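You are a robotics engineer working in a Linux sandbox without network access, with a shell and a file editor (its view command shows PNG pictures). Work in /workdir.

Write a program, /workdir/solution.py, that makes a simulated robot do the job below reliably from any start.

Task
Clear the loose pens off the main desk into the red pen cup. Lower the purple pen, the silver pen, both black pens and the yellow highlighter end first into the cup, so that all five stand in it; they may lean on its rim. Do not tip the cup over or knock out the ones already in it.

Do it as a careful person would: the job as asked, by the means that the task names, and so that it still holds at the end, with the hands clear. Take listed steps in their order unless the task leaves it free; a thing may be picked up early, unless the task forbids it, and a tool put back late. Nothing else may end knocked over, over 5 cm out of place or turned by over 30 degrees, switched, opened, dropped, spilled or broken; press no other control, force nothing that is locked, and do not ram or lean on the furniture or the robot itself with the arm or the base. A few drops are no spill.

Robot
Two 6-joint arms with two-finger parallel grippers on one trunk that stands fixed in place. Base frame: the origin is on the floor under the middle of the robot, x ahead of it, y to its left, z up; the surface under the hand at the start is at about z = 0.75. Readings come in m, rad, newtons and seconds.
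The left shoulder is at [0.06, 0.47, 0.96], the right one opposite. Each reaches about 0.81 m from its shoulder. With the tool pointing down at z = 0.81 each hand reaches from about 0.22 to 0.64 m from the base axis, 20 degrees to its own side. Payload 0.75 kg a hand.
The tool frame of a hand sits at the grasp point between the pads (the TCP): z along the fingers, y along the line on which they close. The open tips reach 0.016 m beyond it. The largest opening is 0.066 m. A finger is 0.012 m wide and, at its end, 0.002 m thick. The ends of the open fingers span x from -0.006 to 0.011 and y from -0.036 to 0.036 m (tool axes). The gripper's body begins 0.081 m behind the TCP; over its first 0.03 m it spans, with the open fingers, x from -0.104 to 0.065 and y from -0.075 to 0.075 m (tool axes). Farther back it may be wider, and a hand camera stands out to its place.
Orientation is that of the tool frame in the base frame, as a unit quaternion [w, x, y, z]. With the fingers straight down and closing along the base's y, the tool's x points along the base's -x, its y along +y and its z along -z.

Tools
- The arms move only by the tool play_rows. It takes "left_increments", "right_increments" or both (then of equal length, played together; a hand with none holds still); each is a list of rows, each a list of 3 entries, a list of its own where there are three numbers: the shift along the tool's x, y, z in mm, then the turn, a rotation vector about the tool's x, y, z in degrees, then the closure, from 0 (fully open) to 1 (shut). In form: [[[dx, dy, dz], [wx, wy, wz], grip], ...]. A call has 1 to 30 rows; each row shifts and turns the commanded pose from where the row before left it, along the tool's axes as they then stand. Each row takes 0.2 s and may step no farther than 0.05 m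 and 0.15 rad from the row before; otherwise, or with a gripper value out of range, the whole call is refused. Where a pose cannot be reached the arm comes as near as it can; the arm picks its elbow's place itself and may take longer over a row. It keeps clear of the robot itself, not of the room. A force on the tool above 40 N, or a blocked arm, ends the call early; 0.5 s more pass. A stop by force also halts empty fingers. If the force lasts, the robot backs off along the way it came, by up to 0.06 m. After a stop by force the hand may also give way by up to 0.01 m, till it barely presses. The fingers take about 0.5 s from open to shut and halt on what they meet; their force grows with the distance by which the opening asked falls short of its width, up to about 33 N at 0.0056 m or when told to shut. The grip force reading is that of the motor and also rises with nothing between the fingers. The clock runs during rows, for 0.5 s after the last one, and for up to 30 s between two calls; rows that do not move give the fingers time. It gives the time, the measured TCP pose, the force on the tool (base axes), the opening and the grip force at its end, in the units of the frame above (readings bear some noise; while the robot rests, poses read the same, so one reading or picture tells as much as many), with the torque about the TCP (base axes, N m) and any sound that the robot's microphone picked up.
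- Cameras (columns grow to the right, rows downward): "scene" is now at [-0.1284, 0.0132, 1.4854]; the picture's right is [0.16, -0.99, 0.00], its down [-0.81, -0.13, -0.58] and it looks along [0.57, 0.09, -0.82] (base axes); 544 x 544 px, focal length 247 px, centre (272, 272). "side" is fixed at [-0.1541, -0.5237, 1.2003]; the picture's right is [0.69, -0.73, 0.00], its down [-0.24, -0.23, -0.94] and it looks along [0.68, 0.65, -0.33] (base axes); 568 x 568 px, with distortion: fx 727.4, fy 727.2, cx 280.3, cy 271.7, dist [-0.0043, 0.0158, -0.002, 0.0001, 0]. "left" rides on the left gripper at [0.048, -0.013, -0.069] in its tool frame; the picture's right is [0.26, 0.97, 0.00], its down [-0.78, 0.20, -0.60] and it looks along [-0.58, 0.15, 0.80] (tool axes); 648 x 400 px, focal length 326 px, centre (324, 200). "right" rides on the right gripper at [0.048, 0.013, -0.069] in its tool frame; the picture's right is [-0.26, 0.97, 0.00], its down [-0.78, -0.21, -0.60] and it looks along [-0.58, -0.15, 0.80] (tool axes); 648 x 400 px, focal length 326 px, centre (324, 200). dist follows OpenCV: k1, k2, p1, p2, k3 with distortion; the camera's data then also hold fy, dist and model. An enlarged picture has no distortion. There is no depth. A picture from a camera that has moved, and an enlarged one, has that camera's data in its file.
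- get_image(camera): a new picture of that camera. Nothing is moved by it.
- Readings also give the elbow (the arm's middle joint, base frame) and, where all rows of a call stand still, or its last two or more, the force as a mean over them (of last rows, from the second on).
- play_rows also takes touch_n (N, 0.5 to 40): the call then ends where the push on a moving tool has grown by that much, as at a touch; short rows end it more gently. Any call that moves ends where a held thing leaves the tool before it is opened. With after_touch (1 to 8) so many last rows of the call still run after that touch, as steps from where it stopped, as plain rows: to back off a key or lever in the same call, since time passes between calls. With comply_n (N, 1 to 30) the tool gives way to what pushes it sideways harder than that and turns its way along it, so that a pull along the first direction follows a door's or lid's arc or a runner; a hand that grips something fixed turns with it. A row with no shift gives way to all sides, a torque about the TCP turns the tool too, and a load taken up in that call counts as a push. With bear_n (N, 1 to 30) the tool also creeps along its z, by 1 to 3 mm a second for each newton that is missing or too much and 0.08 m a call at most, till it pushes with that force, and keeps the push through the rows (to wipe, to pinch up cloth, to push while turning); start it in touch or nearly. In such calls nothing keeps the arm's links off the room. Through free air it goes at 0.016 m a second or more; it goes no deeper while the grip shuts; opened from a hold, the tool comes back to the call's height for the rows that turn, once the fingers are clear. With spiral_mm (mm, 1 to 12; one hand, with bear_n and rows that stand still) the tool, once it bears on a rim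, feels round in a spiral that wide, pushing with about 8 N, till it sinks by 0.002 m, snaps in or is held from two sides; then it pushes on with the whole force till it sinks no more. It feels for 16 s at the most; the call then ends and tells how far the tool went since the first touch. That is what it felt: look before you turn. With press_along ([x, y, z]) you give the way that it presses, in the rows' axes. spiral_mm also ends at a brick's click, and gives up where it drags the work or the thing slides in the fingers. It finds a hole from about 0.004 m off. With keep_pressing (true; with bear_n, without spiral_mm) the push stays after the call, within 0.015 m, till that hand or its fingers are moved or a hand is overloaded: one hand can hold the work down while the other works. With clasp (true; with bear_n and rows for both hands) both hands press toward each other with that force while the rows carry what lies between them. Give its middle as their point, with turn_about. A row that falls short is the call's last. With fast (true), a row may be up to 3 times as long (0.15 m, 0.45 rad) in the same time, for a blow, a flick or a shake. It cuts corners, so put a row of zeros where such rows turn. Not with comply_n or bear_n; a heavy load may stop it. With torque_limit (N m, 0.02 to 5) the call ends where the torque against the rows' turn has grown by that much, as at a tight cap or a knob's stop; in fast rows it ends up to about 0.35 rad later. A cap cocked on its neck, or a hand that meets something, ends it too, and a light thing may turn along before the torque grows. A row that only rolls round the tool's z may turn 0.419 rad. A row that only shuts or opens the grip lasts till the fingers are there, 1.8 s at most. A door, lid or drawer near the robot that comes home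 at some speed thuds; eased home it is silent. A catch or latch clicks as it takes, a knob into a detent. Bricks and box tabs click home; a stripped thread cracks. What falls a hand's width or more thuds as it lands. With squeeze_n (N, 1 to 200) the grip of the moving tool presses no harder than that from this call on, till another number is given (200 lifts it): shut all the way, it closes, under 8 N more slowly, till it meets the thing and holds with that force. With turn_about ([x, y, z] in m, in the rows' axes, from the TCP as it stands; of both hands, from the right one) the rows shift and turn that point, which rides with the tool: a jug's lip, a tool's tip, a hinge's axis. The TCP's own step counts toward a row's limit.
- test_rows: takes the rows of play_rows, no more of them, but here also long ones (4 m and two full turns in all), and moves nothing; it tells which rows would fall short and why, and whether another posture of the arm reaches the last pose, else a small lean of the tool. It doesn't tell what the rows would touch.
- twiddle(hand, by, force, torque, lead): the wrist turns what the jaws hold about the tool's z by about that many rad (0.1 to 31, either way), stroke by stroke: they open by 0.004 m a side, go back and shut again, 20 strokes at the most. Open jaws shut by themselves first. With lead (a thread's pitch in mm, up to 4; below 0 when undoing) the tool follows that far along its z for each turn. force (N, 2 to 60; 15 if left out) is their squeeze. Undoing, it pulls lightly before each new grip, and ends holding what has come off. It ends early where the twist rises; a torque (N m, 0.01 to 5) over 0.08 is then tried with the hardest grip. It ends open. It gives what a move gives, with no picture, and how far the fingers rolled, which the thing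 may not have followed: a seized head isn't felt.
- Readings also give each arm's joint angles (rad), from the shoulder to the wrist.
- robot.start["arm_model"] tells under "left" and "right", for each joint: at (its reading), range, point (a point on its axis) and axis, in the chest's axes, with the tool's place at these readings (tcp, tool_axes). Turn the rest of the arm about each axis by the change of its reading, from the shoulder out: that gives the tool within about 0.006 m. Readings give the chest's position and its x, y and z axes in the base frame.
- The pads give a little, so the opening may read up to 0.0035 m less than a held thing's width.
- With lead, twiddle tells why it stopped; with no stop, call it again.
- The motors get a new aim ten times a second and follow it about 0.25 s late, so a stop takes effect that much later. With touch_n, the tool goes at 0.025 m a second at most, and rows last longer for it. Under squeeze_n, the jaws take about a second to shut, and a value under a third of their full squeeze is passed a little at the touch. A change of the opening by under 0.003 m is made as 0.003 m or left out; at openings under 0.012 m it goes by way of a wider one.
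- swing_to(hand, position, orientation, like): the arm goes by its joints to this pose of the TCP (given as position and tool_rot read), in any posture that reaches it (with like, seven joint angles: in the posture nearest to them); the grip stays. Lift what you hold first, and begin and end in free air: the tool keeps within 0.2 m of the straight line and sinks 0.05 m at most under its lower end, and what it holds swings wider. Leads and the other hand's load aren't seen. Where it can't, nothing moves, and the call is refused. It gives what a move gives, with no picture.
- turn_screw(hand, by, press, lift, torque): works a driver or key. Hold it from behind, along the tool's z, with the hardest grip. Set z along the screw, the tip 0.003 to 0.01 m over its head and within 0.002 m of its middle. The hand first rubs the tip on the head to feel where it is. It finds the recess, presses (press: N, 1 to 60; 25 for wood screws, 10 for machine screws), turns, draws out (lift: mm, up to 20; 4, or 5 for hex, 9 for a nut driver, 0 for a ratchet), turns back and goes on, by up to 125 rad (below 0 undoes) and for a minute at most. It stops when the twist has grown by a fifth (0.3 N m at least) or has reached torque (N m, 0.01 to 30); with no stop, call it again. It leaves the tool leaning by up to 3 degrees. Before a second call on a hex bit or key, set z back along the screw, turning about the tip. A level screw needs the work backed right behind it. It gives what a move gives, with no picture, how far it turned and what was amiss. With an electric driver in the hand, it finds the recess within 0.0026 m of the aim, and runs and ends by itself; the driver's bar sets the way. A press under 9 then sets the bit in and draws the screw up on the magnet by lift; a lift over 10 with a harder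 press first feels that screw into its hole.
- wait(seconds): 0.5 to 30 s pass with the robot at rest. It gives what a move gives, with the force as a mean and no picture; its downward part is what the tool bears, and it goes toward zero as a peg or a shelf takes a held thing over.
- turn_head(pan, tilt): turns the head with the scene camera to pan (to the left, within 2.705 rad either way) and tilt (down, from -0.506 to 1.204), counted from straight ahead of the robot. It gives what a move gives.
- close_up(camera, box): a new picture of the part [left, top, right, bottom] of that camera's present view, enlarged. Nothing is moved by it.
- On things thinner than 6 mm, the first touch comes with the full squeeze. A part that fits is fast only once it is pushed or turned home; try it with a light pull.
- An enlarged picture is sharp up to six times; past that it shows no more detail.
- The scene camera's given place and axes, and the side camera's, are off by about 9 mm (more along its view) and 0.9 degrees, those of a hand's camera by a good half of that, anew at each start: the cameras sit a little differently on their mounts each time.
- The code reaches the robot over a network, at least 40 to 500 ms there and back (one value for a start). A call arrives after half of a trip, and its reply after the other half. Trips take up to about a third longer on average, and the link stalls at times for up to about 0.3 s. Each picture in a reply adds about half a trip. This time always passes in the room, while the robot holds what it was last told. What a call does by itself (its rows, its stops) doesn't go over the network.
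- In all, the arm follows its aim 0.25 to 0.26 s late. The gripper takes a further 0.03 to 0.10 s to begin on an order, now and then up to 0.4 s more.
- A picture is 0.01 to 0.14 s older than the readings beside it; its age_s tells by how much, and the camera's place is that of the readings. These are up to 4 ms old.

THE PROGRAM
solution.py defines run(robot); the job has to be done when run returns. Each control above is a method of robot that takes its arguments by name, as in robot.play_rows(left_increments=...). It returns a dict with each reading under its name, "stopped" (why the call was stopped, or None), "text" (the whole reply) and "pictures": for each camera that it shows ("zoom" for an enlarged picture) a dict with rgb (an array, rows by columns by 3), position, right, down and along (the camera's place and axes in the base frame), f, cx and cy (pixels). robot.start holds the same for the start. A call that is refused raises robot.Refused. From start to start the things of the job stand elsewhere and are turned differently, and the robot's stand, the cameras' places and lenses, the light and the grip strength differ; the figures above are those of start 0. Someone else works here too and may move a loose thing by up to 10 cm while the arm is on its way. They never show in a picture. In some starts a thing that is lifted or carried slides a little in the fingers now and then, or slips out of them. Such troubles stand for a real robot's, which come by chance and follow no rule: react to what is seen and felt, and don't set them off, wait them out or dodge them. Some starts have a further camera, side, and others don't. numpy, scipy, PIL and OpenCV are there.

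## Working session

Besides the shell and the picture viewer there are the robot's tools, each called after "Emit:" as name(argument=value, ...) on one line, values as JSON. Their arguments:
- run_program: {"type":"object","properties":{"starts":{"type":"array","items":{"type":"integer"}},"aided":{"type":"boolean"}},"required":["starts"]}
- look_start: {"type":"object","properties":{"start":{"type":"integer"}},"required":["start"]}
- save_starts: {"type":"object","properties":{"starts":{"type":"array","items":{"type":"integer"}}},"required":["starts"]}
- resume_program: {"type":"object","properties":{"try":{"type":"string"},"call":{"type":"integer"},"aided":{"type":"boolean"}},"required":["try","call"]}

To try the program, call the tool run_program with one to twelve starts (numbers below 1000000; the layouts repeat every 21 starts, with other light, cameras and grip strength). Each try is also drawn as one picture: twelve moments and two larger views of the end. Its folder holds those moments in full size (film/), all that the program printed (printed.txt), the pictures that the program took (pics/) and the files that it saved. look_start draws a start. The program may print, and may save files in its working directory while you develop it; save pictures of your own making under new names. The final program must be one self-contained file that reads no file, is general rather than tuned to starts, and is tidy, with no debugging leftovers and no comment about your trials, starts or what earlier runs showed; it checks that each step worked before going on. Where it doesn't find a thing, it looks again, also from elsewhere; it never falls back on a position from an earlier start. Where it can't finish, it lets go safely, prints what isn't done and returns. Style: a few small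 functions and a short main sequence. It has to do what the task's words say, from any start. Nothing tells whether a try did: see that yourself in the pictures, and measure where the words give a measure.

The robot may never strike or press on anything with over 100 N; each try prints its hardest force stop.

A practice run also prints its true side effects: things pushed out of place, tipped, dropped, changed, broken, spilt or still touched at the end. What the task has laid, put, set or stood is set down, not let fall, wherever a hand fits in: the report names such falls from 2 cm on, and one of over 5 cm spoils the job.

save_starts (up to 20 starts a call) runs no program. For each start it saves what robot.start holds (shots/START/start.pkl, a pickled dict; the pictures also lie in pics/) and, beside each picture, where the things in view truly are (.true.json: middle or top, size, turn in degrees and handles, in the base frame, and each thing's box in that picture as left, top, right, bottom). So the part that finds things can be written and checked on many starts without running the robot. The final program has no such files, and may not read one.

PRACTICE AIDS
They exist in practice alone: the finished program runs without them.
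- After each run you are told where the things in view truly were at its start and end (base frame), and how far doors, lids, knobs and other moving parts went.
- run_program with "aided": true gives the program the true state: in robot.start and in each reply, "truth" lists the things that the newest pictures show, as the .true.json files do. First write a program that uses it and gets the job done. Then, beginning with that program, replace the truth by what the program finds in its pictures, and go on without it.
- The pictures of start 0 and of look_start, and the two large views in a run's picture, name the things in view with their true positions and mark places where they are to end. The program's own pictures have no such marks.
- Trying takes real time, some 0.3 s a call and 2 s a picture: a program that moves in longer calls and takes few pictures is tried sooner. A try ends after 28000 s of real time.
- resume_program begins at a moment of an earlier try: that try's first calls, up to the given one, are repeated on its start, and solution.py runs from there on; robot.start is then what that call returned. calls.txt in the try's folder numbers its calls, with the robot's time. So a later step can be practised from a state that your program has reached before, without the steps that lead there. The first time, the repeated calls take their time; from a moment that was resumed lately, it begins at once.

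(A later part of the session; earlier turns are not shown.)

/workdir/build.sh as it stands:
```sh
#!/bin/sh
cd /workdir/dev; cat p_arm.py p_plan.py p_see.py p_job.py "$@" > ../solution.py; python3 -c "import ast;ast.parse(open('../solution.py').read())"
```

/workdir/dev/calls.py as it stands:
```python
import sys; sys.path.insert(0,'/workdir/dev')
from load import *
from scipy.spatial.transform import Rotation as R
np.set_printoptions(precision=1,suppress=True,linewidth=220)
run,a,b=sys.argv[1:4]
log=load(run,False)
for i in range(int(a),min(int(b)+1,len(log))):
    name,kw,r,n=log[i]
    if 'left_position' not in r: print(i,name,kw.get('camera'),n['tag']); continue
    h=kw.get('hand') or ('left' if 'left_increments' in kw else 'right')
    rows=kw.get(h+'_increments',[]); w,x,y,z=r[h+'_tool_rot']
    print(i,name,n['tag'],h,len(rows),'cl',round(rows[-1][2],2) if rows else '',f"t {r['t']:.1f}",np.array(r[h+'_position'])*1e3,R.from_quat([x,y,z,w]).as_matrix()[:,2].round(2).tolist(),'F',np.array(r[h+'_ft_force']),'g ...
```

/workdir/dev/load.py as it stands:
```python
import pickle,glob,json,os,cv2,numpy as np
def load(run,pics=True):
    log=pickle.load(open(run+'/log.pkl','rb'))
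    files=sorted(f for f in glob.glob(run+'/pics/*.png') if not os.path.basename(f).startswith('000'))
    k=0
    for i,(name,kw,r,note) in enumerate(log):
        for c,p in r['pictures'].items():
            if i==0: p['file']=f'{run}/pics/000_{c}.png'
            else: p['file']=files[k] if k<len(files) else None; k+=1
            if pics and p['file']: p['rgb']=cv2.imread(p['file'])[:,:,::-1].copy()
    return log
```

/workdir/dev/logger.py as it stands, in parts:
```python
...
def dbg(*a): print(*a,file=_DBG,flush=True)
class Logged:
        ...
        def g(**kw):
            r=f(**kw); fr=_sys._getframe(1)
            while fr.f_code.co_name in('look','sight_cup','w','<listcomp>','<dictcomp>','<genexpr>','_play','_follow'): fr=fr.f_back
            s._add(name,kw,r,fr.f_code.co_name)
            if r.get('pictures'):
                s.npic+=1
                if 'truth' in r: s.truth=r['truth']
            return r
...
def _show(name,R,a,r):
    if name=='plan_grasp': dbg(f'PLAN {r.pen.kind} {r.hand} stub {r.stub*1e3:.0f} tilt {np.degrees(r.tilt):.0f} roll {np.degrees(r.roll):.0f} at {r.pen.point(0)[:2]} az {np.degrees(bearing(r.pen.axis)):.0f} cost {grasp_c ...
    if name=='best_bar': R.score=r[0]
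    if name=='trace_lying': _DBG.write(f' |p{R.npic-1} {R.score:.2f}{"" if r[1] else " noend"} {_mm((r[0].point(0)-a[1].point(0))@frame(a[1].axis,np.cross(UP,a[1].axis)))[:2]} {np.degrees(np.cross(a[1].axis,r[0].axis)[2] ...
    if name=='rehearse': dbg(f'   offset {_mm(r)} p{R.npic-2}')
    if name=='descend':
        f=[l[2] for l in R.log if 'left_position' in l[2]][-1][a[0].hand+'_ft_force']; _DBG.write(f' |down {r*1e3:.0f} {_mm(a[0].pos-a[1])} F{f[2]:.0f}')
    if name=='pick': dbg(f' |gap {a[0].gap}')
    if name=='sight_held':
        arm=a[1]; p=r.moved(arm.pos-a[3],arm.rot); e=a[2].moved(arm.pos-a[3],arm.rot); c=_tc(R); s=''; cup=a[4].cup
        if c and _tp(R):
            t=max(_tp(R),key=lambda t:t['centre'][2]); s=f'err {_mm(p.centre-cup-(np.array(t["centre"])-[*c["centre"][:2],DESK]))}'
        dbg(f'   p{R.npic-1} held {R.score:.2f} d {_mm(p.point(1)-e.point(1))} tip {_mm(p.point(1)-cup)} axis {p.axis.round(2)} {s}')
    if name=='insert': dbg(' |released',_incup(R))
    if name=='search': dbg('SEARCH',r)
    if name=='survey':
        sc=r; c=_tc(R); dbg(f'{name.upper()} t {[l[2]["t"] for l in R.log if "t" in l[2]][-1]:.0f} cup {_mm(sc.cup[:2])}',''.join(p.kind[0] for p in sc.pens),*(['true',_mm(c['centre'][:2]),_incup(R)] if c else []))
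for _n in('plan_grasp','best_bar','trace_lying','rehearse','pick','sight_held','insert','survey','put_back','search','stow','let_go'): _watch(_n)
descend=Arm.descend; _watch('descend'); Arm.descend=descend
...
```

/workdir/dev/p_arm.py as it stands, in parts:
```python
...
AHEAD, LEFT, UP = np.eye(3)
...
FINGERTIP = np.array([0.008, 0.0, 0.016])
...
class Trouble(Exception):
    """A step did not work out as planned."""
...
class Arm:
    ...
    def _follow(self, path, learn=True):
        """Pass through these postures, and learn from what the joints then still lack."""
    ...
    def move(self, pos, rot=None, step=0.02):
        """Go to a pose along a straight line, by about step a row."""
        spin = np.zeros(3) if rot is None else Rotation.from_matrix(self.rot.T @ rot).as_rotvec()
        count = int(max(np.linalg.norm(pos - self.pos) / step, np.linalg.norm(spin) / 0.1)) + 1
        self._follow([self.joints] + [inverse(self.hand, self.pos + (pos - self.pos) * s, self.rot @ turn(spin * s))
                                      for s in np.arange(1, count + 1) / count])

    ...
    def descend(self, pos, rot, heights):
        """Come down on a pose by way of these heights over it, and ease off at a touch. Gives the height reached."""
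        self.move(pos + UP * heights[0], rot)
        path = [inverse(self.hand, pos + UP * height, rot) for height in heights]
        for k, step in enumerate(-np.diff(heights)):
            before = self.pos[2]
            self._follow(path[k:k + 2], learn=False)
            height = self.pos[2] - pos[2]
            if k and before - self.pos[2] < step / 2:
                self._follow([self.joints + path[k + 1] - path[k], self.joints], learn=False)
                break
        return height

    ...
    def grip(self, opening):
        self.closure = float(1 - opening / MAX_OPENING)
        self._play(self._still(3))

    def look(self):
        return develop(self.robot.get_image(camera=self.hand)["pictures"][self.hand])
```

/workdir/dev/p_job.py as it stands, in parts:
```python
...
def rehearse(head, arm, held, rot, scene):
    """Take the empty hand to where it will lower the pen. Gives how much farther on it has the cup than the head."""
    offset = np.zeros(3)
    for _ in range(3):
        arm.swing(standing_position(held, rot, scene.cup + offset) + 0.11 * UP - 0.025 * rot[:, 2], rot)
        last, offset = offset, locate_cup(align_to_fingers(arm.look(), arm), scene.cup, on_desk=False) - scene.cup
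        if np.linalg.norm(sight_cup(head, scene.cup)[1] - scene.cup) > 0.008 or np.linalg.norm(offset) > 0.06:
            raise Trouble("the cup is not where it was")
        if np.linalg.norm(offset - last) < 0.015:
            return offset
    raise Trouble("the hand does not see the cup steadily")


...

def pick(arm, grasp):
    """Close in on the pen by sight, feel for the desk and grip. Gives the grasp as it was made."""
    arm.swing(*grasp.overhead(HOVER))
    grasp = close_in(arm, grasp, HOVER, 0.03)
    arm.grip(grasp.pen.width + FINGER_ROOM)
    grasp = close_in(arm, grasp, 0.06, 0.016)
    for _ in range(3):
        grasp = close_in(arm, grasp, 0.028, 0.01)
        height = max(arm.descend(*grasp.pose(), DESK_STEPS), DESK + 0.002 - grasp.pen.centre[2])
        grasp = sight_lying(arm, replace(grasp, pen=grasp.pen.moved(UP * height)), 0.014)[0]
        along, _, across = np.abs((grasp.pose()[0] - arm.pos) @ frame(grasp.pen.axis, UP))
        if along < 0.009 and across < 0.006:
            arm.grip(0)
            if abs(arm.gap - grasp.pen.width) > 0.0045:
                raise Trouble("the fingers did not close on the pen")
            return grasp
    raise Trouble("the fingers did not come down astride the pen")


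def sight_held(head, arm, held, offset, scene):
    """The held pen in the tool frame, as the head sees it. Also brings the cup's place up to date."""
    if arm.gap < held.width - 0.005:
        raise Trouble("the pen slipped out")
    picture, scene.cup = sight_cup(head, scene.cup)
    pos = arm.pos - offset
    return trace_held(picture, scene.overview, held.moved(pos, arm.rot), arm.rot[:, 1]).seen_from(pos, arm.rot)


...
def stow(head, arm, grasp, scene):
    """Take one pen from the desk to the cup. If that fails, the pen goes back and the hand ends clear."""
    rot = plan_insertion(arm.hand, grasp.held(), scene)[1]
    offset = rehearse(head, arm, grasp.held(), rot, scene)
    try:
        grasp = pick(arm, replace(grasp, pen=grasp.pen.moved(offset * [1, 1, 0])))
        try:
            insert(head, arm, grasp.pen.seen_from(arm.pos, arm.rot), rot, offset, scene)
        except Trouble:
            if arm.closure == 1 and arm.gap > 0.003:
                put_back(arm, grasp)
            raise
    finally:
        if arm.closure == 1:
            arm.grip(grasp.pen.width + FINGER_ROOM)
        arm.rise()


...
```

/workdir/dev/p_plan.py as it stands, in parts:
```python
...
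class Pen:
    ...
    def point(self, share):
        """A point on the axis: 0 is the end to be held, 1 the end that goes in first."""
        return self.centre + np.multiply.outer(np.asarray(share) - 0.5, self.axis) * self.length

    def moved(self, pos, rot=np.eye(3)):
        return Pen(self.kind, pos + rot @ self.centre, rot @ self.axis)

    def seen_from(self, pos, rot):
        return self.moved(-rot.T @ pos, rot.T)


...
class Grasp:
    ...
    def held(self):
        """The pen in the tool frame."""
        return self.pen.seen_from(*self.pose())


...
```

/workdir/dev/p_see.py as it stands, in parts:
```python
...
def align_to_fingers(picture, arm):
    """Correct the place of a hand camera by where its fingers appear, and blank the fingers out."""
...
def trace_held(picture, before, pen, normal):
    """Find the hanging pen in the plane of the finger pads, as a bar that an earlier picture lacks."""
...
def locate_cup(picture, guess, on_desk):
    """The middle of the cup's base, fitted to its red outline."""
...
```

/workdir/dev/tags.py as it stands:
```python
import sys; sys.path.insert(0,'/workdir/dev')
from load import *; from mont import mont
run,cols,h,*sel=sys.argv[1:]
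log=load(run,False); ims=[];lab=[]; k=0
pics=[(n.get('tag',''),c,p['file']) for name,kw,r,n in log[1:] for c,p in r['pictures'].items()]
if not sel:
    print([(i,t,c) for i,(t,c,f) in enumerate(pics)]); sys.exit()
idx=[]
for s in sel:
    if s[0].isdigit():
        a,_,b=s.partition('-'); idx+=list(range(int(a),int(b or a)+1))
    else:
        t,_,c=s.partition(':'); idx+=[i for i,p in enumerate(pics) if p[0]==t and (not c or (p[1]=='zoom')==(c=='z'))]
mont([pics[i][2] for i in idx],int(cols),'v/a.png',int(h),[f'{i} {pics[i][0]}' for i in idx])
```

View /workdir/runs/014_start121/film.png

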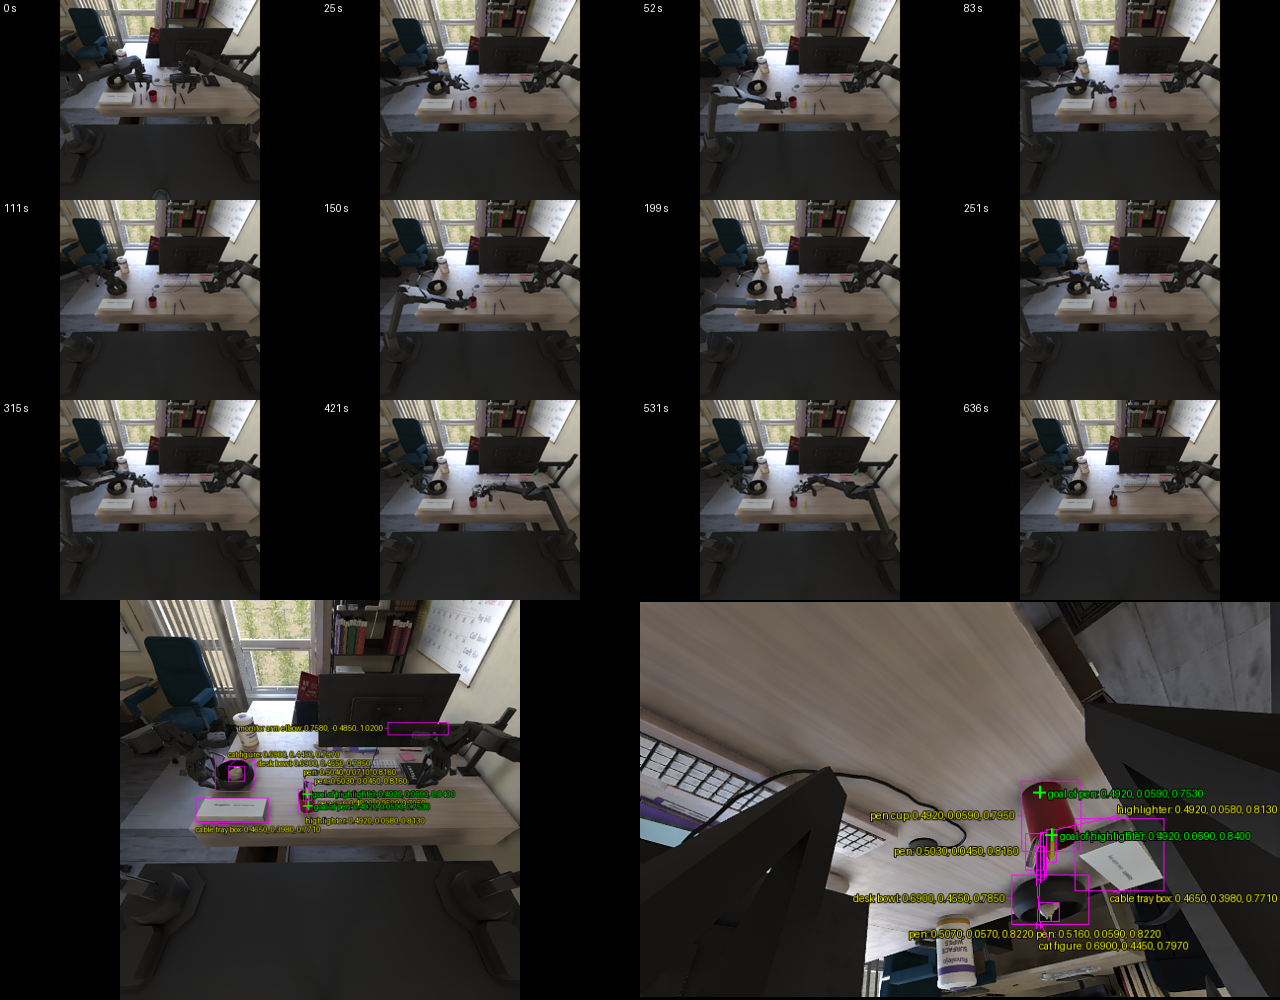

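```bash
cd /workdir; python3 dev/tags.py runs/014_start121 3 420 51-53 26 38 50; python3 dev/calls.py runs/014_start121 80 85 | cut -c1-150;  python3 dev/calls.py runs/014_start121 113 118 | cut -c1-150
```

```text
80 play_rows descend left 4 cl 0.61 t 155.2 [474.1 137.7 769.8] [0.64, -0.11, -0.76] F [-14.   12.3  16.3] gap 0.0265 1.4 [0.82, 0.68, 1.78, -1.37, 0.
81 play_rows descend left 4 cl 0.61 t 156.9 [474.7 136.6 770.9] [0.64, -0.11, -0.76] F [ 1.6 -1.1 -6.9] gap 0.0256 0.1 [0.82, 0.68, 1.78, -1.37, 0.41,
82 get_image left sight_lying
83 play_rows grip left 3 cl 1.0 t 159.1 [475.  135.9 771.8] [0.64, -0.11, -0.76] F [ 4.1 -2.8 -0.4] gap 0.0081 24.9 [0.83, 0.68, 1.78, -1.37, 0.41, 2.
84 play_rows move left 12 cl 1.0 t 161.8 [476.1 133.5 878.1] [0.64, -0.12, -0.76] F [ 2.7 -2.9  0.4] gap 0.0 19.1 [0.83, 0.44, 1.75, -0.89, 0.52, 1.72
85 play_rows grip left 3 cl 0.61 t 163.8 [475.9 133.6 878. ] [0.64, -0.12, -0.76] F [ 2.4 -2.9  0.2] gap 0.0259 0.0 [0.83, 0.44, 1.76, -0.89, 0.52, 1.
113 play_rows descend left 4 cl 0.61 t 219.8 [445.4 121.  768.3] [0.62, -0.06, -0.78] F [-9.9 10.7 12. ] gap 0.0266 1.6 [0.91, 0.68, 1.77, -1.21, 0.51
114 play_rows descend left 4 cl 0.61 t 221.5 [445.2 121.1 768.4] [0.62, -0.05, -0.78] F [  5.6  -7.5 -10.5] gap 0.0259 0.0 [0.91, 0.68, 1.76, -1.2, 0.
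115 get_image left sight_lying
116 play_rows grip left 3 cl 1.0 t 223.7 [446.  121.5 769.4] [0.62, -0.05, -0.78] F [ 7.9 -9.4 -3.2] gap 0.009 25.4 [0.91, 0.68, 1.77, -1.22, 0.52, 2.
117 play_rows move left 12 cl 1.0 t 227.1 [445.7 122.4 935.5] [0.63, -0.05, -0.78] F [-1.3  1.6  1.5] gap 0.0 19.3 [0.91, 0.34, 1.68, -0.74, 0.77, 1.4
118 play_rows grip left 3 cl 0.61 t 229.0 [445.8 122.4 935.5] [0.63, -0.05, -0.78] F [-0.8  2.2  1.1] gap 0.0259 0.0 [0.91, 0.34, 1.68, -0.74, 0.77, 1
```

View /workdir/v/a.png

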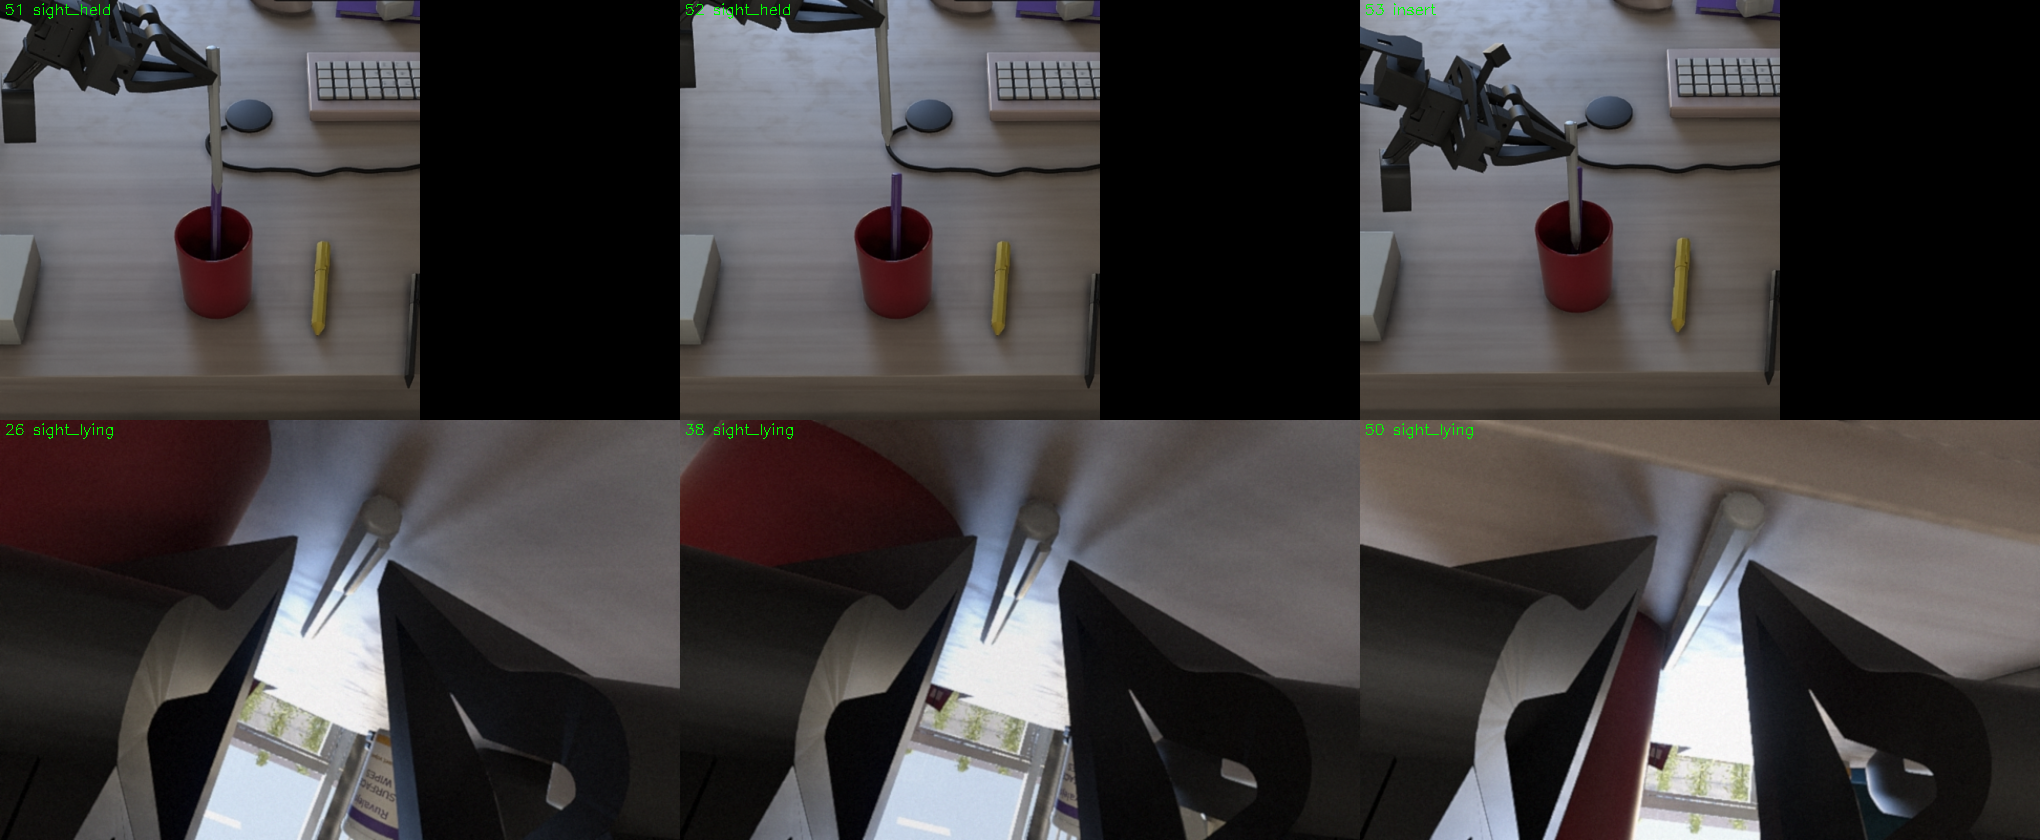

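```bash
cd /workdir/dev; python3 - <<'E'
s=open('p_arm.py').read()
s=s.replace("self._follow([self.joints + path[k + 1] - path[k], self.joints], learn=False)","self._follow([self.joints + 0.001 * np.sign(path[k + 1] - path[k]), self.joints], learn=False)")
open('p_arm.py','w').write(s)
s=open('p_job.py').read()
s=s.replace('''        last, offset = offset, locate_cup(align_to_fingers(arm.look(), arm), scene.cup, on_desk=False) - scene.cup
''','''        seen = locate_cup(align_to_fingers(arm.look(), arm), scene.cup, on_desk=False)
        last, offset = offset, (seen - scene.cup) * [1, 1, 0]
''')
s=s.replace("grasp.pen.moved(offset * [1, 1, 0])","grasp.pen.moved(offset)")
s=s.replace('''            arm.grip(0)
            if abs(arm.gap - grasp.pen.width) > 0.0045:
                raise Trouble("the fingers did not close on the pen")
            return grasp
''','''            pinch(arm, grasp.pen.width)
            return grasp
''')
s=s.replace('''def pick(arm, grasp):''','''def pinch(arm, width):
    """Nearly close the fingers, seat them on the desk so that they reach well down the pen's sides, and squeeze."""
    arm.grip(width + 0.005)
    arm.move(arm.pos - 0.003 * UP)
    arm.grip(0)
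    if not -0.002 < arm.gap - width < 0.004:
        raise Trouble("the fingers did not close on the pen")


def pick(arm, grasp):''')
s=s.replace('''    return trace_held(picture, scene.overview, held.moved(pos, arm.rot), arm.rot[:, 1]).seen_from(pos, arm.rot)
''','''    seen = trace_held(picture, scene.overview, held.moved(pos, arm.rot), arm.rot[:, 1]).seen_from(pos, arm.rot)
    reach, known = ((pen.point(1) - FINGERTIP) @ pen.axis for pen in (seen, held))
    return seen if known - 0.025 < reach < held.length + 0.005 else seen.moved(seen.axis * (known - reach))
''')
open('p_job.py','w').write(s)
s=open('logger.py').read()
s=s.replace("if name=='pick': dbg(f' |gap {a[0].gap}')","""if name=='pinch':
        L=[l[2] for l in R.log if 'left_position' in l[2]][-4:]; h=a[0].hand; dbg(f' |seat {[round((l[h+"_position"][2]-L[0][h+"_position"][2])*1e3,1) for l in L[1:]]} F{L[2][h+"_ft_force"][2]:.0f} gap {a[0].gap}')""")
s=s.replace("'rehearse','pick',","'rehearse','pick','pinch',")
open('logger.py','w').write(s)
E
cd ..; ./build.sh logger.py; cat > dev/sum.py <<'E'
import sys,re
for r in sys.argv[1:]:
    t=open(r+'/dbg.txt').read()
    print(r[-12:],'seat',' '.join(f'{a}/{b}/{g[3:]}' for a,b,g in re.findall(r'seat \[[^,]*, ([^,]*), [^\]]*\] F(\S+) gap (\S+)',t)),'| dz',' '.join(re.findall(r'held \S+ d \[\S+ \S+ (\S+)\]',t)),'| in',' '.join(re.findall(r'down (\S+) \[[^\]]*\] F\S+ +(?:\|rel|p\d+ held)',t)),'| drop',' '.join(str(max(map(int,re.findall(r'\], (-?\d+)\)',l) or [0]))) for l in re.findall(r'released (.*)',t)),'| cup',re.findall(r'SURVEY t \d+ cup (\[[^\]]*\])',t)[::max(1,t.count('SURVEY')-1)])
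    for l in re.findall(r'!(?:stow|survey|search|plan_grasp)[^\n]*',t): print('     ',l[:130])
E
```

```text
(no output)
```

Emit:
run_program(starts=[142,125,107,109,115,116,120,124], aided=true)

```text
start 142: the program ran to its end; ended at 488 s after 274 calls; force stops 0; side effects: none; picture: runs/015_start142/film.png
truly, at the start (base frame, m): pen middle [0.478, 0.18, 0.755], turned -172.0 degrees; red pen cup top [0.47, 0.064, 0.753], turned -107.0 degrees; pen middle [0.529, 0.134, 0.755], turned -175.0 degrees; pen middle [0.421, -0.137, 0.755], turned -9.0 degrees; pen cup middle [0.47, 0.064, 0.795], turned -107.0 degrees; pen middle [0.482, -0.214, 0.755], turned -169.0 degrees; highlighter middle [0.472, -0.047, 0.757], turned -6.0 degrees
truly, at the end (base frame, m): pen middle [0.5, 0.076, 0.819], turned -29.0 degrees; red pen cup top [0.48, 0.064, 0.753], turned -107.0 degrees; pen middle [0.488, 0.047, 0.817], turned -13.0 degrees; pen middle [0.498, 0.063, 0.818], turned 152.0 degrees; pen cup middle [0.48, 0.064, 0.795], turned -107.0 degrees; pen middle [0.491, 0.071, 0.818], turned -30.0 degrees; highlighter middle [0.478, 0.066, 0.814], turned -169.0 degrees; cable tray box middle [0.465, 0.398, 0.771], turned -91.0 degrees; monitor arm elbow middle [0.758, -0.485, 1.02], turned to 0.0 degrees (shut -30.0, open 20.0); cat figure middle [0.69, 0.445, 0.797], turned -90.0 degrees; desk bowl middle [0.69, 0.455, 0.785], turned -90.0 degrees
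truly, parts that move: monitor arm elbow turns from -30 (shut) to 20 (open) degrees: 0 at the start, 0 to 0 on the way, 0 at the end
All five pens stand in the cup.

start 125: the program ran to its end; ended at 677 s after 366 calls; force stops 0; side effects: none; picture: runs/015_start125/film.png
truly, at the start (base frame, m): pen middle [0.384, 0.108, 0.755], turned -16.0 degrees; red pen cup top [0.423, -0.039, 0.753], turned -139.0 degrees; pen middle [0.399, 0.055, 0.755], turned 175.0 degrees; pen middle [0.385, -0.204, 0.755], turned -176.0 degrees; pen cup middle [0.423, -0.039, 0.795], turned -139.0 degrees; pen middle [0.509, -0.301, 0.755], turned 151.0 degrees; highlighter middle [0.487, -0.143, 0.757], turned 174.0 degrees; cable tray box middle [0.415, 0.348, 0.771], turned -91.0 degrees
truly, at the end (base frame, m): pen middle [0.434, -0.053, 0.816], turned 171.0 degrees; red pen cup top [0.425, -0.039, 0.753], turned -138.0 degrees; pen middle [0.439, -0.029, 0.816], turned -13.0 degrees; pen middle [0.436, -0.042, 0.82], turned -179.0 degrees; pen cup middle [0.425, -0.039, 0.795], turned -138.0 degrees; pen middle [0.445, -0.042, 0.82], turned -7.0 degrees; highlighter middle [0.422, -0.035, 0.813], turned -5.0 degrees; cable tray box middle [0.415, 0.348, 0.771], turned -91.0 degrees; cat figure middle [0.64, 0.395, 0.797], turned -90.0 degrees; desk bowl middle [0.64, 0.405, 0.785], turned -90.0 degrees; monitor arm elbow middle [0.708, -0.535, 1.02], turned to 0.0 degrees (shut -30.0, open 20.0); monitor lead middle [0.665, -0.207, 0.782]; desk monitor middle [0.817, -0.369, 1.023], turned to 0.0 degrees (shut -25.0, open 25.0)
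truly, parts that move: monitor arm elbow turns from -30 (shut) to 20 (open) degrees: 0 at the start, 0 to 0 on the way, 0 at the end; desk monitor turns from -25 (shut) to 25 (open) degrees: 0 at the start, 0 to 0 on the way, 0 at the end
black: the pen is not where it was
black: stopped in row 8 (right hand): the held thing left the tool; the commanded pose is now the measured one
yellow: out of reach
All five pens stand in the cup.

start 107: the program ran to its end; ended at 807 s after 475 calls; force stops 0; side effects: none; picture: runs/015_start107/film.png
truly, at the start (base frame, m): pen middle [0.642, 0.196, 0.755], turned -4.0 degrees; red pen cup top [0.544, 0.029, 0.753], turned -50.0 degrees; pen middle [0.476, 0.125, 0.755], turned 4.0 degrees; pen middle [0.615, -0.175, 0.755], turned -174.0 degrees; pen cup middle [0.544, 0.029, 0.795], turned -50.0 degrees; pen middle [0.603, -0.223, 0.755], turned -7.0 degrees; highlighter middle [0.57, -0.08, 0.757], turned -143.0 degrees; cable tray box middle [0.515, 0.398, 0.771], turned -91.0 degrees
truly, at the end (base frame, m): pen middle [0.563, 0.033, 0.819], turned 165.0 degrees; red pen cup top [0.544, 0.03, 0.753], turned -51.0 degrees; pen middle [0.561, 0.017, 0.82], turned 179.0 degrees; pen middle [0.551, 0.011, 0.818], turned -15.0 degrees; pen cup middle [0.544, 0.03, 0.795], turned -51.0 degrees; pen middle [0.554, 0.044, 0.816], turned -177.0 degrees; highlighter middle [0.548, 0.027, 0.812], turned -6.0 degrees; cable tray box middle [0.515, 0.398, 0.771], turned -91.0 degrees
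truly, parts that move: monitor arm elbow turns from -30 (shut) to 20 (open) degrees: 0 at the start, 0 to 0 on the way, 0 at the end; desk monitor turns from -25 (shut) to 25 (open) degrees: 0 at the start, 0 to 0 on the way, 0 at the end
purple: the pen does not go down into the cup
black: the fingers did not close on the pen
black: the fingers did not close on the pen
All five pens stand in the cup.

start 109: the program ran to its end; ended at 462 s after 286 calls; force stops 0; side effects: none; picture: runs/015_start109/film.png
truly, at the start (base frame, m): pen middle [0.518, 0.114, 0.755], turned 108.0 degrees; red pen cup top [0.446, -0.021, 0.753], turned -150.0 degrees; pen middle [0.411, 0.078, 0.755], turned -154.0 degrees; pen middle [0.424, -0.195, 0.755], turned -9.0 degrees; pen cup middle [0.446, -0.021, 0.795], turned -150.0 degrees; pen middle [0.395, -0.258, 0.755], turned -161.0 degrees; highlighter middle [0.382, -0.123, 0.757], turned 21.0 degrees; cable tray box middle [0.415, 0.348, 0.771], turned -91.0 degrees
truly, at the end (base frame, m): pen middle [0.495, -0.016, 0.817], turned -18.0 degrees; red pen cup top [0.479, -0.028, 0.753], turned -141.0 degrees; pen middle [0.488, -0.04, 0.816], turned -10.0 degrees; pen middle [0.501, -0.028, 0.821], turned 157.0 degrees; pen cup middle [0.479, -0.028, 0.795], turned -141.0 degrees; pen middle [0.491, -0.027, 0.821], turned -4.0 degrees; highlighter middle [0.478, -0.019, 0.813], turned 176.0 degrees; cable tray box middle [0.415, 0.348, 0.771], turned -91.0 degrees; cat figure middle [0.64, 0.395, 0.797], turned -90.0 degrees; desk bowl middle [0.64, 0.405, 0.785], turned -90.0 degrees; monitor arm elbow middle [0.708, -0.535, 1.02], turned to 0.0 degrees (shut -30.0, open 20.0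); monitor lead middle [0.665, -0.207, 0.782]; desk monitor middle [0.817, -0.368, 1.023], turned to 0.0 degrees (shut -25.0, open 25.0)
truly, parts that move: monitor arm elbow turns from -30 (shut) to 20 (open) degrees: 0 at the start, 0 to 0 on the way, 0 at the end; desk monitor turns from -25 (shut) to 25 (open) degrees: 0 at the start, 0 to 0 on the way, 0 at the end
All five pens stand in the cup.

start 115: the program ran to its end; ended at 1290 s after 757 calls; force stops 0; side effects: highlighter was dropped, not set down; picture: runs/015_start115/film.png
truly, at the start (base frame, m): pen middle [0.556, 0.133, 0.755], turned 138.0 degrees; red pen cup top [0.483, -0.017, 0.753], turned -40.0 degrees; pen middle [0.393, 0.003, 0.755], turned -98.0 degrees; pen middle [0.46, -0.2, 0.755], turned 0.0 degrees; pen cup middle [0.483, -0.017, 0.795], turned -40.0 degrees; pen middle [0.444, -0.268, 0.755], turned 8.0 degrees; highlighter middle [0.449, -0.169, 0.757], turned 5.0 degrees; cable tray box middle [0.465, 0.348, 0.771], turned -91.0 degrees
truly, at the end (base frame, m): pen middle [0.495, -0.015, 0.815], turned -32.0 degrees; red pen cup top [0.48, -0.016, 0.753], turned -38.0 degrees; pen middle [0.485, -0.031, 0.816], turned 153.0 degrees; pen middle [0.46, -0.197, 0.755], turned 1.0 degrees; pen cup middle [0.48, -0.016, 0.795], turned -38.0 degrees; pen middle [0.487, -0.021, 0.817], turned 150.0 degrees; highlighter middle [-0.068, -0.183, 0.053], turned 3.0 degrees; cable tray box middle [0.488, 0.329, 0.771], turned -85.0 degrees; cat figure middle [0.69, 0.395, 0.797], turned -90.0 degrees; desk bowl middle [0.69, 0.405, 0.785], turned -90.0 degrees; monitor arm elbow middle [0.758, -0.535, 1.02], turned to 0.0 degrees (shut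 -30.0, open 20.0); monitor lead middle [0.715, -0.207, 0.782]
truly, parts that move: monitor arm elbow turns from -30 (shut) to 20 (open) degrees: 0 at the start, 0 to 0 on the way, 0 at the end; desk monitor turns from -25 (shut) to 25 (open) degrees: 0 at the start, 0 to 0 on the way, 0 at the end
purple: the fingers did not close on the pen
purple: the red outline is not that of the upright cup
purple: the red outline is not that of the upright cup
black: the red outline is not that of the upright cup
black: the red outline is not that of the upright cup
black: the red outline is not that of the upright cup
black: the red outline is not that of the upright cup
black: the red outline is not that of the upright cup
black: stopped in row 7 (right hand): the held thing left the tool; the commanded pose is now the measured one
yellow: the red outline is not that of the upright cup
yellow: stopped in row 12 (right hand): the held thing left the tool; the commanded pose is now the measured one
yellow: it is not in sight
yellow: it is not in sight
yellow: the red outline is not that of the upright cup
last look: the red outline is not that of the upright cup
last look: the red outline is not that of the upright cup
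Not in the cup: black, yellow

start 116: the program ran to its end; ended at 466 s after 266 calls; force stops 0; side effects: none; picture: runs/015_start116/film.png
truly, at the start (base frame, m): pen middle [0.541, 0.111, 0.755], turned 62.0 degrees; red pen cup top [0.434, -0.019, 0.753], turned -158.0 degrees; pen middle [0.382, 0.065, 0.755], turned -3.0 degrees; pen middle [0.4, -0.226, 0.755], turned 14.0 degrees; pen cup middle [0.434, -0.019, 0.795], turned -158.0 degrees; pen middle [0.41, -0.27, 0.755], turned 0.0 degrees; highlighter middle [0.494, -0.132, 0.757], turned -41.0 degrees; cable tray box middle [0.415, 0.348, 0.771], turned -91.0 degrees
truly, at the end (base frame, m): pen middle [0.457, -0.024, 0.818], turned -24.0 degrees; red pen cup top [0.442, -0.016, 0.753], turned -158.0 degrees; pen middle [0.459, 0.004, 0.822], turned 160.0 degrees; pen middle [0.457, -0.005, 0.817], turned 162.0 degrees; pen cup middle [0.442, -0.016, 0.795], turned -158.0 degrees; pen middle [0.454, -0.014, 0.815], turned 162.0 degrees; highlighter middle [0.437, -0.014, 0.812], turned 33.0 degrees; cable tray box middle [0.415, 0.348, 0.771], turned -91.0 degrees; cat figure middle [0.64, 0.395, 0.797], turned -90.0 degrees; desk bowl middle [0.64, 0.405, 0.785], turned -90.0 degrees; monitor arm elbow middle [0.708, -0.535, 1.02], turned to 0.0 degrees (shut -30.0, open 20.0); monitor lead middle [0.665, -0.207, 0.782]; desk monitor middle [0.817, -0.369, 1.023], turned to 0.0 degrees (shut -25.0, open 25.0)
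truly, parts that move: monitor arm elbow turns from -30 (shut) to 20 (open) degrees: 0 at the start, 0 to 0 on the way, 0 at the end; desk monitor turns from -25 (shut) to 25 (open) degrees: 0 at the start, 0 to 0 on the way, 0 at the end
All five pens stand in the cup.

start 120: the program ran to its end; ended at 696 s after 401 calls; force stops 0; side effects: none; picture: runs/015_start120/film.png
truly, at the start (base frame, m): pen middle [0.51, 0.173, 0.755], turned -151.0 degrees; red pen cup top [0.472, 0.037, 0.753], turned -29.0 degrees; pen middle [0.45, 0.11, 0.755], turned 0.0 degrees; pen middle [0.535, -0.151, 0.755], turned -5.0 degrees; pen cup middle [0.472, 0.037, 0.795], turned -29.0 degrees; pen middle [0.468, -0.229, 0.755], turned -14.0 degrees; highlighter middle [0.462, -0.087, 0.757], turned 3.0 degrees; cable tray box middle [0.465, 0.398, 0.771], turned -91.0 degrees
truly, at the end (base frame, m): pen middle [0.49, 0.036, 0.816], turned -50.0 degrees; red pen cup top [0.473, 0.037, 0.753], turned -29.0 degrees; pen middle [0.488, 0.02, 0.821], turned 140.0 degrees; pen middle [0.48, 0.044, 0.821], turned -149.0 degrees; pen cup middle [0.473, 0.037, 0.795], turned -29.0 degrees; pen middle [0.481, 0.054, 0.817], turned -169.0 degrees; highlighter middle [0.465, 0.037, 0.814], turned -174.0 degrees; cable tray box middle [0.465, 0.398, 0.771], turned -91.0 degrees; monitor arm elbow middle [0.758, -0.485, 1.02], turned to 0.0 degrees (shut -30.0, open 20.0); cat figure middle [0.69, 0.445, 0.797], turned -90.0 degrees; desk bowl middle [0.69, 0.455, 0.785], turned -90.0 degrees
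truly, parts that move: monitor arm elbow turns from -30 (shut) to 20 (open) degrees: 0 at the start, 0 to 0 on the way, 0 at the end; desk monitor turns from -25 (shut) to 25 (open) degrees: 0 at the start, 0 to 0 on the way, 0 at the end
purple: out of reach
purple: out of reach
purple: out of reach
black: the pen is not where it was
black: the fingers did not close on the pen
yellow: stopped in row 11 (right hand): the held thing left the tool; the commanded pose is now the measured one
All five pens stand in the cup.

start 124: the program ran to its end; ended at 509 s after 281 calls; force stops 0; side effects: none; picture: runs/015_start124/film.png
truly, at the start (base frame, m): pen middle [0.562, 0.242, 0.755], turned 91.0 degrees; red pen cup top [0.568, 0.041, 0.753], turned -165.0 degrees; pen middle [0.427, 0.105, 0.755], turned -132.0 degrees; pen middle [0.441, -0.159, 0.755], turned 147.0 degrees; pen cup middle [0.568, 0.041, 0.795], turned -165.0 degrees; pen middle [0.445, -0.225, 0.755], turned 2.0 degrees; highlighter middle [0.496, -0.072, 0.757], turned 170.0 degrees
truly, at the end (base frame, m): pen middle [0.58, 0.051, 0.816], turned 74.0 degrees; red pen cup top [0.569, 0.042, 0.753], turned -163.0 degrees; pen middle [0.59, 0.046, 0.819], turned -107.0 degrees; pen middle [0.575, 0.022, 0.82], turned -48.0 degrees; pen cup middle [0.569, 0.042, 0.795], turned -163.0 degrees; pen middle [0.575, 0.034, 0.815], turned 138.0 degrees; highlighter middle [0.544, 0.04, 0.814], turned -117.0 degrees; cable tray box middle [0.465, 0.398, 0.771], turned -91.0 degrees; monitor arm elbow middle [0.758, -0.485, 1.02], turned to 0.0 degrees (shut -30.0, open 20.0); cat figure middle [0.69, 0.445, 0.797], turned -90.0 degrees; desk bowl middle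 [0.69, 0.455, 0.785], turned -90.0 degrees
truly, parts that move: monitor arm elbow turns from -30 (shut) to 20 (open) degrees: 0 at the start, 0 to 0 on the way, 0 at the end; desk monitor turns from -25 (shut) to 25 (open) degrees: 0 at the start, 0 to 0 on the way, 0 at the end
All five pens stand in the cup.
```

```bash
cd /workdir; python3 dev/sum.py runs/015_*
```

```text
015_start107 seat -1.9/8/092 -0.4/10/092 -2.7/7/09 0.0/7/092 -0.1/10/09 0.2/10/14 | dz -1 0 -1 0 0 -1 0 -1 0 -9 -13 -13 | in 98 98 98 15 7 -1 -0 -5 | drop 1 1 9 12 2 | cup ['[554, 31]', '[554, 32]']
      !stow call 81 pic 18: the pen does not go down into the cup
      !stow call 255 pic 70: the fingers did not close on the pen
      !stow call 355 pic 100: the fingers did not close on the pen
015_start109 seat -0.2/9/092 -0.3/7/092 -0.6/8/092 -1.4/11/09 -0.8/9/141 | dz -11 0 -20 2 2 3 -6 | in -3 -4 -1 -2 -1 | drop 9 12 3 1 9 | cup ['[429, -35]', '[461, -42]']
015_start115 seat -1.5/7/085 -0.3/10/091 -1.8/6/081 0.1/7/091 -0.1/9/091 -0.8/11/092 -0.8/10/09 -0.3/8/091 -1.7/5/09 -0.7/7/091 -1.0/8/091 -0.7/12/14 | dz -27 -18 1 -25 0 -18 -7 -7 -1 -10 -1 -6 0 -10 0 -11 | in -3 1 19 -4 | drop 17 18 8 | cup ['[479, -3]', '[476, -2]']
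      !stow call 48 pic 17: the fingers did not close on the pen
      !stow call 112 pic 31: the red outline is not that of the upright cup
      !stow call 183 pic 49: the red outline is not that of the upright cup
      !stow call 347 pic 90: the red outline is not that of the upright cup
      !stow call 411 pic 104: the red outline is not that of the upright cup
      !stow call 473 pic 118: the red outline is not that of the upright cup
      !stow call 543 pic 131: the red outline is not that of the upright cup
      !stow call 607 pic 145: the red outline is not that of the upright cup
      !stow call 644 pic 157: stopped in row 7 (right hand): the held thing left the tool; the commanded pose is now the measured one
      !survey call 696 pic 170: the red outline is not that of the upright cup
      !stow call 724 pic 180: stopped in row 12 (right hand): the held thing left the tool; the commanded pose is now the measured one
      !search call 738 pic 188: it is not in sight
      !search call 750 pic 196: it is not in sight
      !survey call 751 pic 197: the red outline is not that of the upright cup
      !survey call 752 pic 198: the red outline is not that of the upright cup
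      !survey call 753 pic 199: the red outline is not that of the upright cup
015_start116 seat -1.2/8/09 -0.1/9/091 -0.2/9/091 -0.3/14/091 -1.6/9/138 | dz -15 -8 -7 -9 -7 0 | in -2 -1 -2 -5 2 | drop 2 2 3 5 1 | cup ['[435, -21]', '[442, -17]']
015_start120 seat -1.8/8/079 -0.4/9/09 -0.1/14/094 -0.3/10/09 -0.6/11/14 1.3/11/137 | dz -6 0 -7 0 -11 -19 1 -15 0 | in -3 -4 -5 -2 -3 | drop 0 1 5 13 15 | cup ['[460, 37]', '[461, 36]']
      !stow call 15 pic 8: out of reach
      !stow call 27 pic 16: out of reach
      !stow call 39 pic 24: out of reach
      !stow call 172 pic 66: the pen is not where it was
      !stow call 254 pic 92: the fingers did not close on the pen
      !stow call 340 pic 117: stopped in row 11 (right hand): the held thing left the tool; the commanded pose is now the measured one
015_start124 seat -0.5/4/092 -0.9/2/078 0.0/7/092 -0.3/12/092 -0.1/9/14 | dz -6 -8 -1 -8 1 -15 0 -25 1 | in -2 -1 0 -4 -5 | drop 6 7 4 9 11 | cup ['[572, 42]', '[573, 43]']
015_start125 seat -0.5/12/092 0.0/10/092 -0.2/12/092 -0.5/10/092 -0.3/7/092 -1.5/6/135 | dz -7 1 -1 -24 -4 1 -2 0 -16 -2 | in -2 -4 -4 -2 -0 | drop 4 23 1 5 4 | cup ['[407, -35]', '[408, -36]']
      !stow call 145 pic 42: the pen is not where it was
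      !stow call 229 pic 65: stopped in row 8 (right hand): the held thing left the tool; the commanded pose is now the measured one
      !stow call 299 pic 87: out of reach
015_start142 seat -0.4/10/091 -2.2/8/08 -0.6/9/091 -0.2/15/091 0.2/9/141 | dz -8 -16 -5 -8 -10 | in 2 2 -2 -0 -4 | drop 1 1 2 2 1 | cup ['[465, 48]', '[475, 48]']
```

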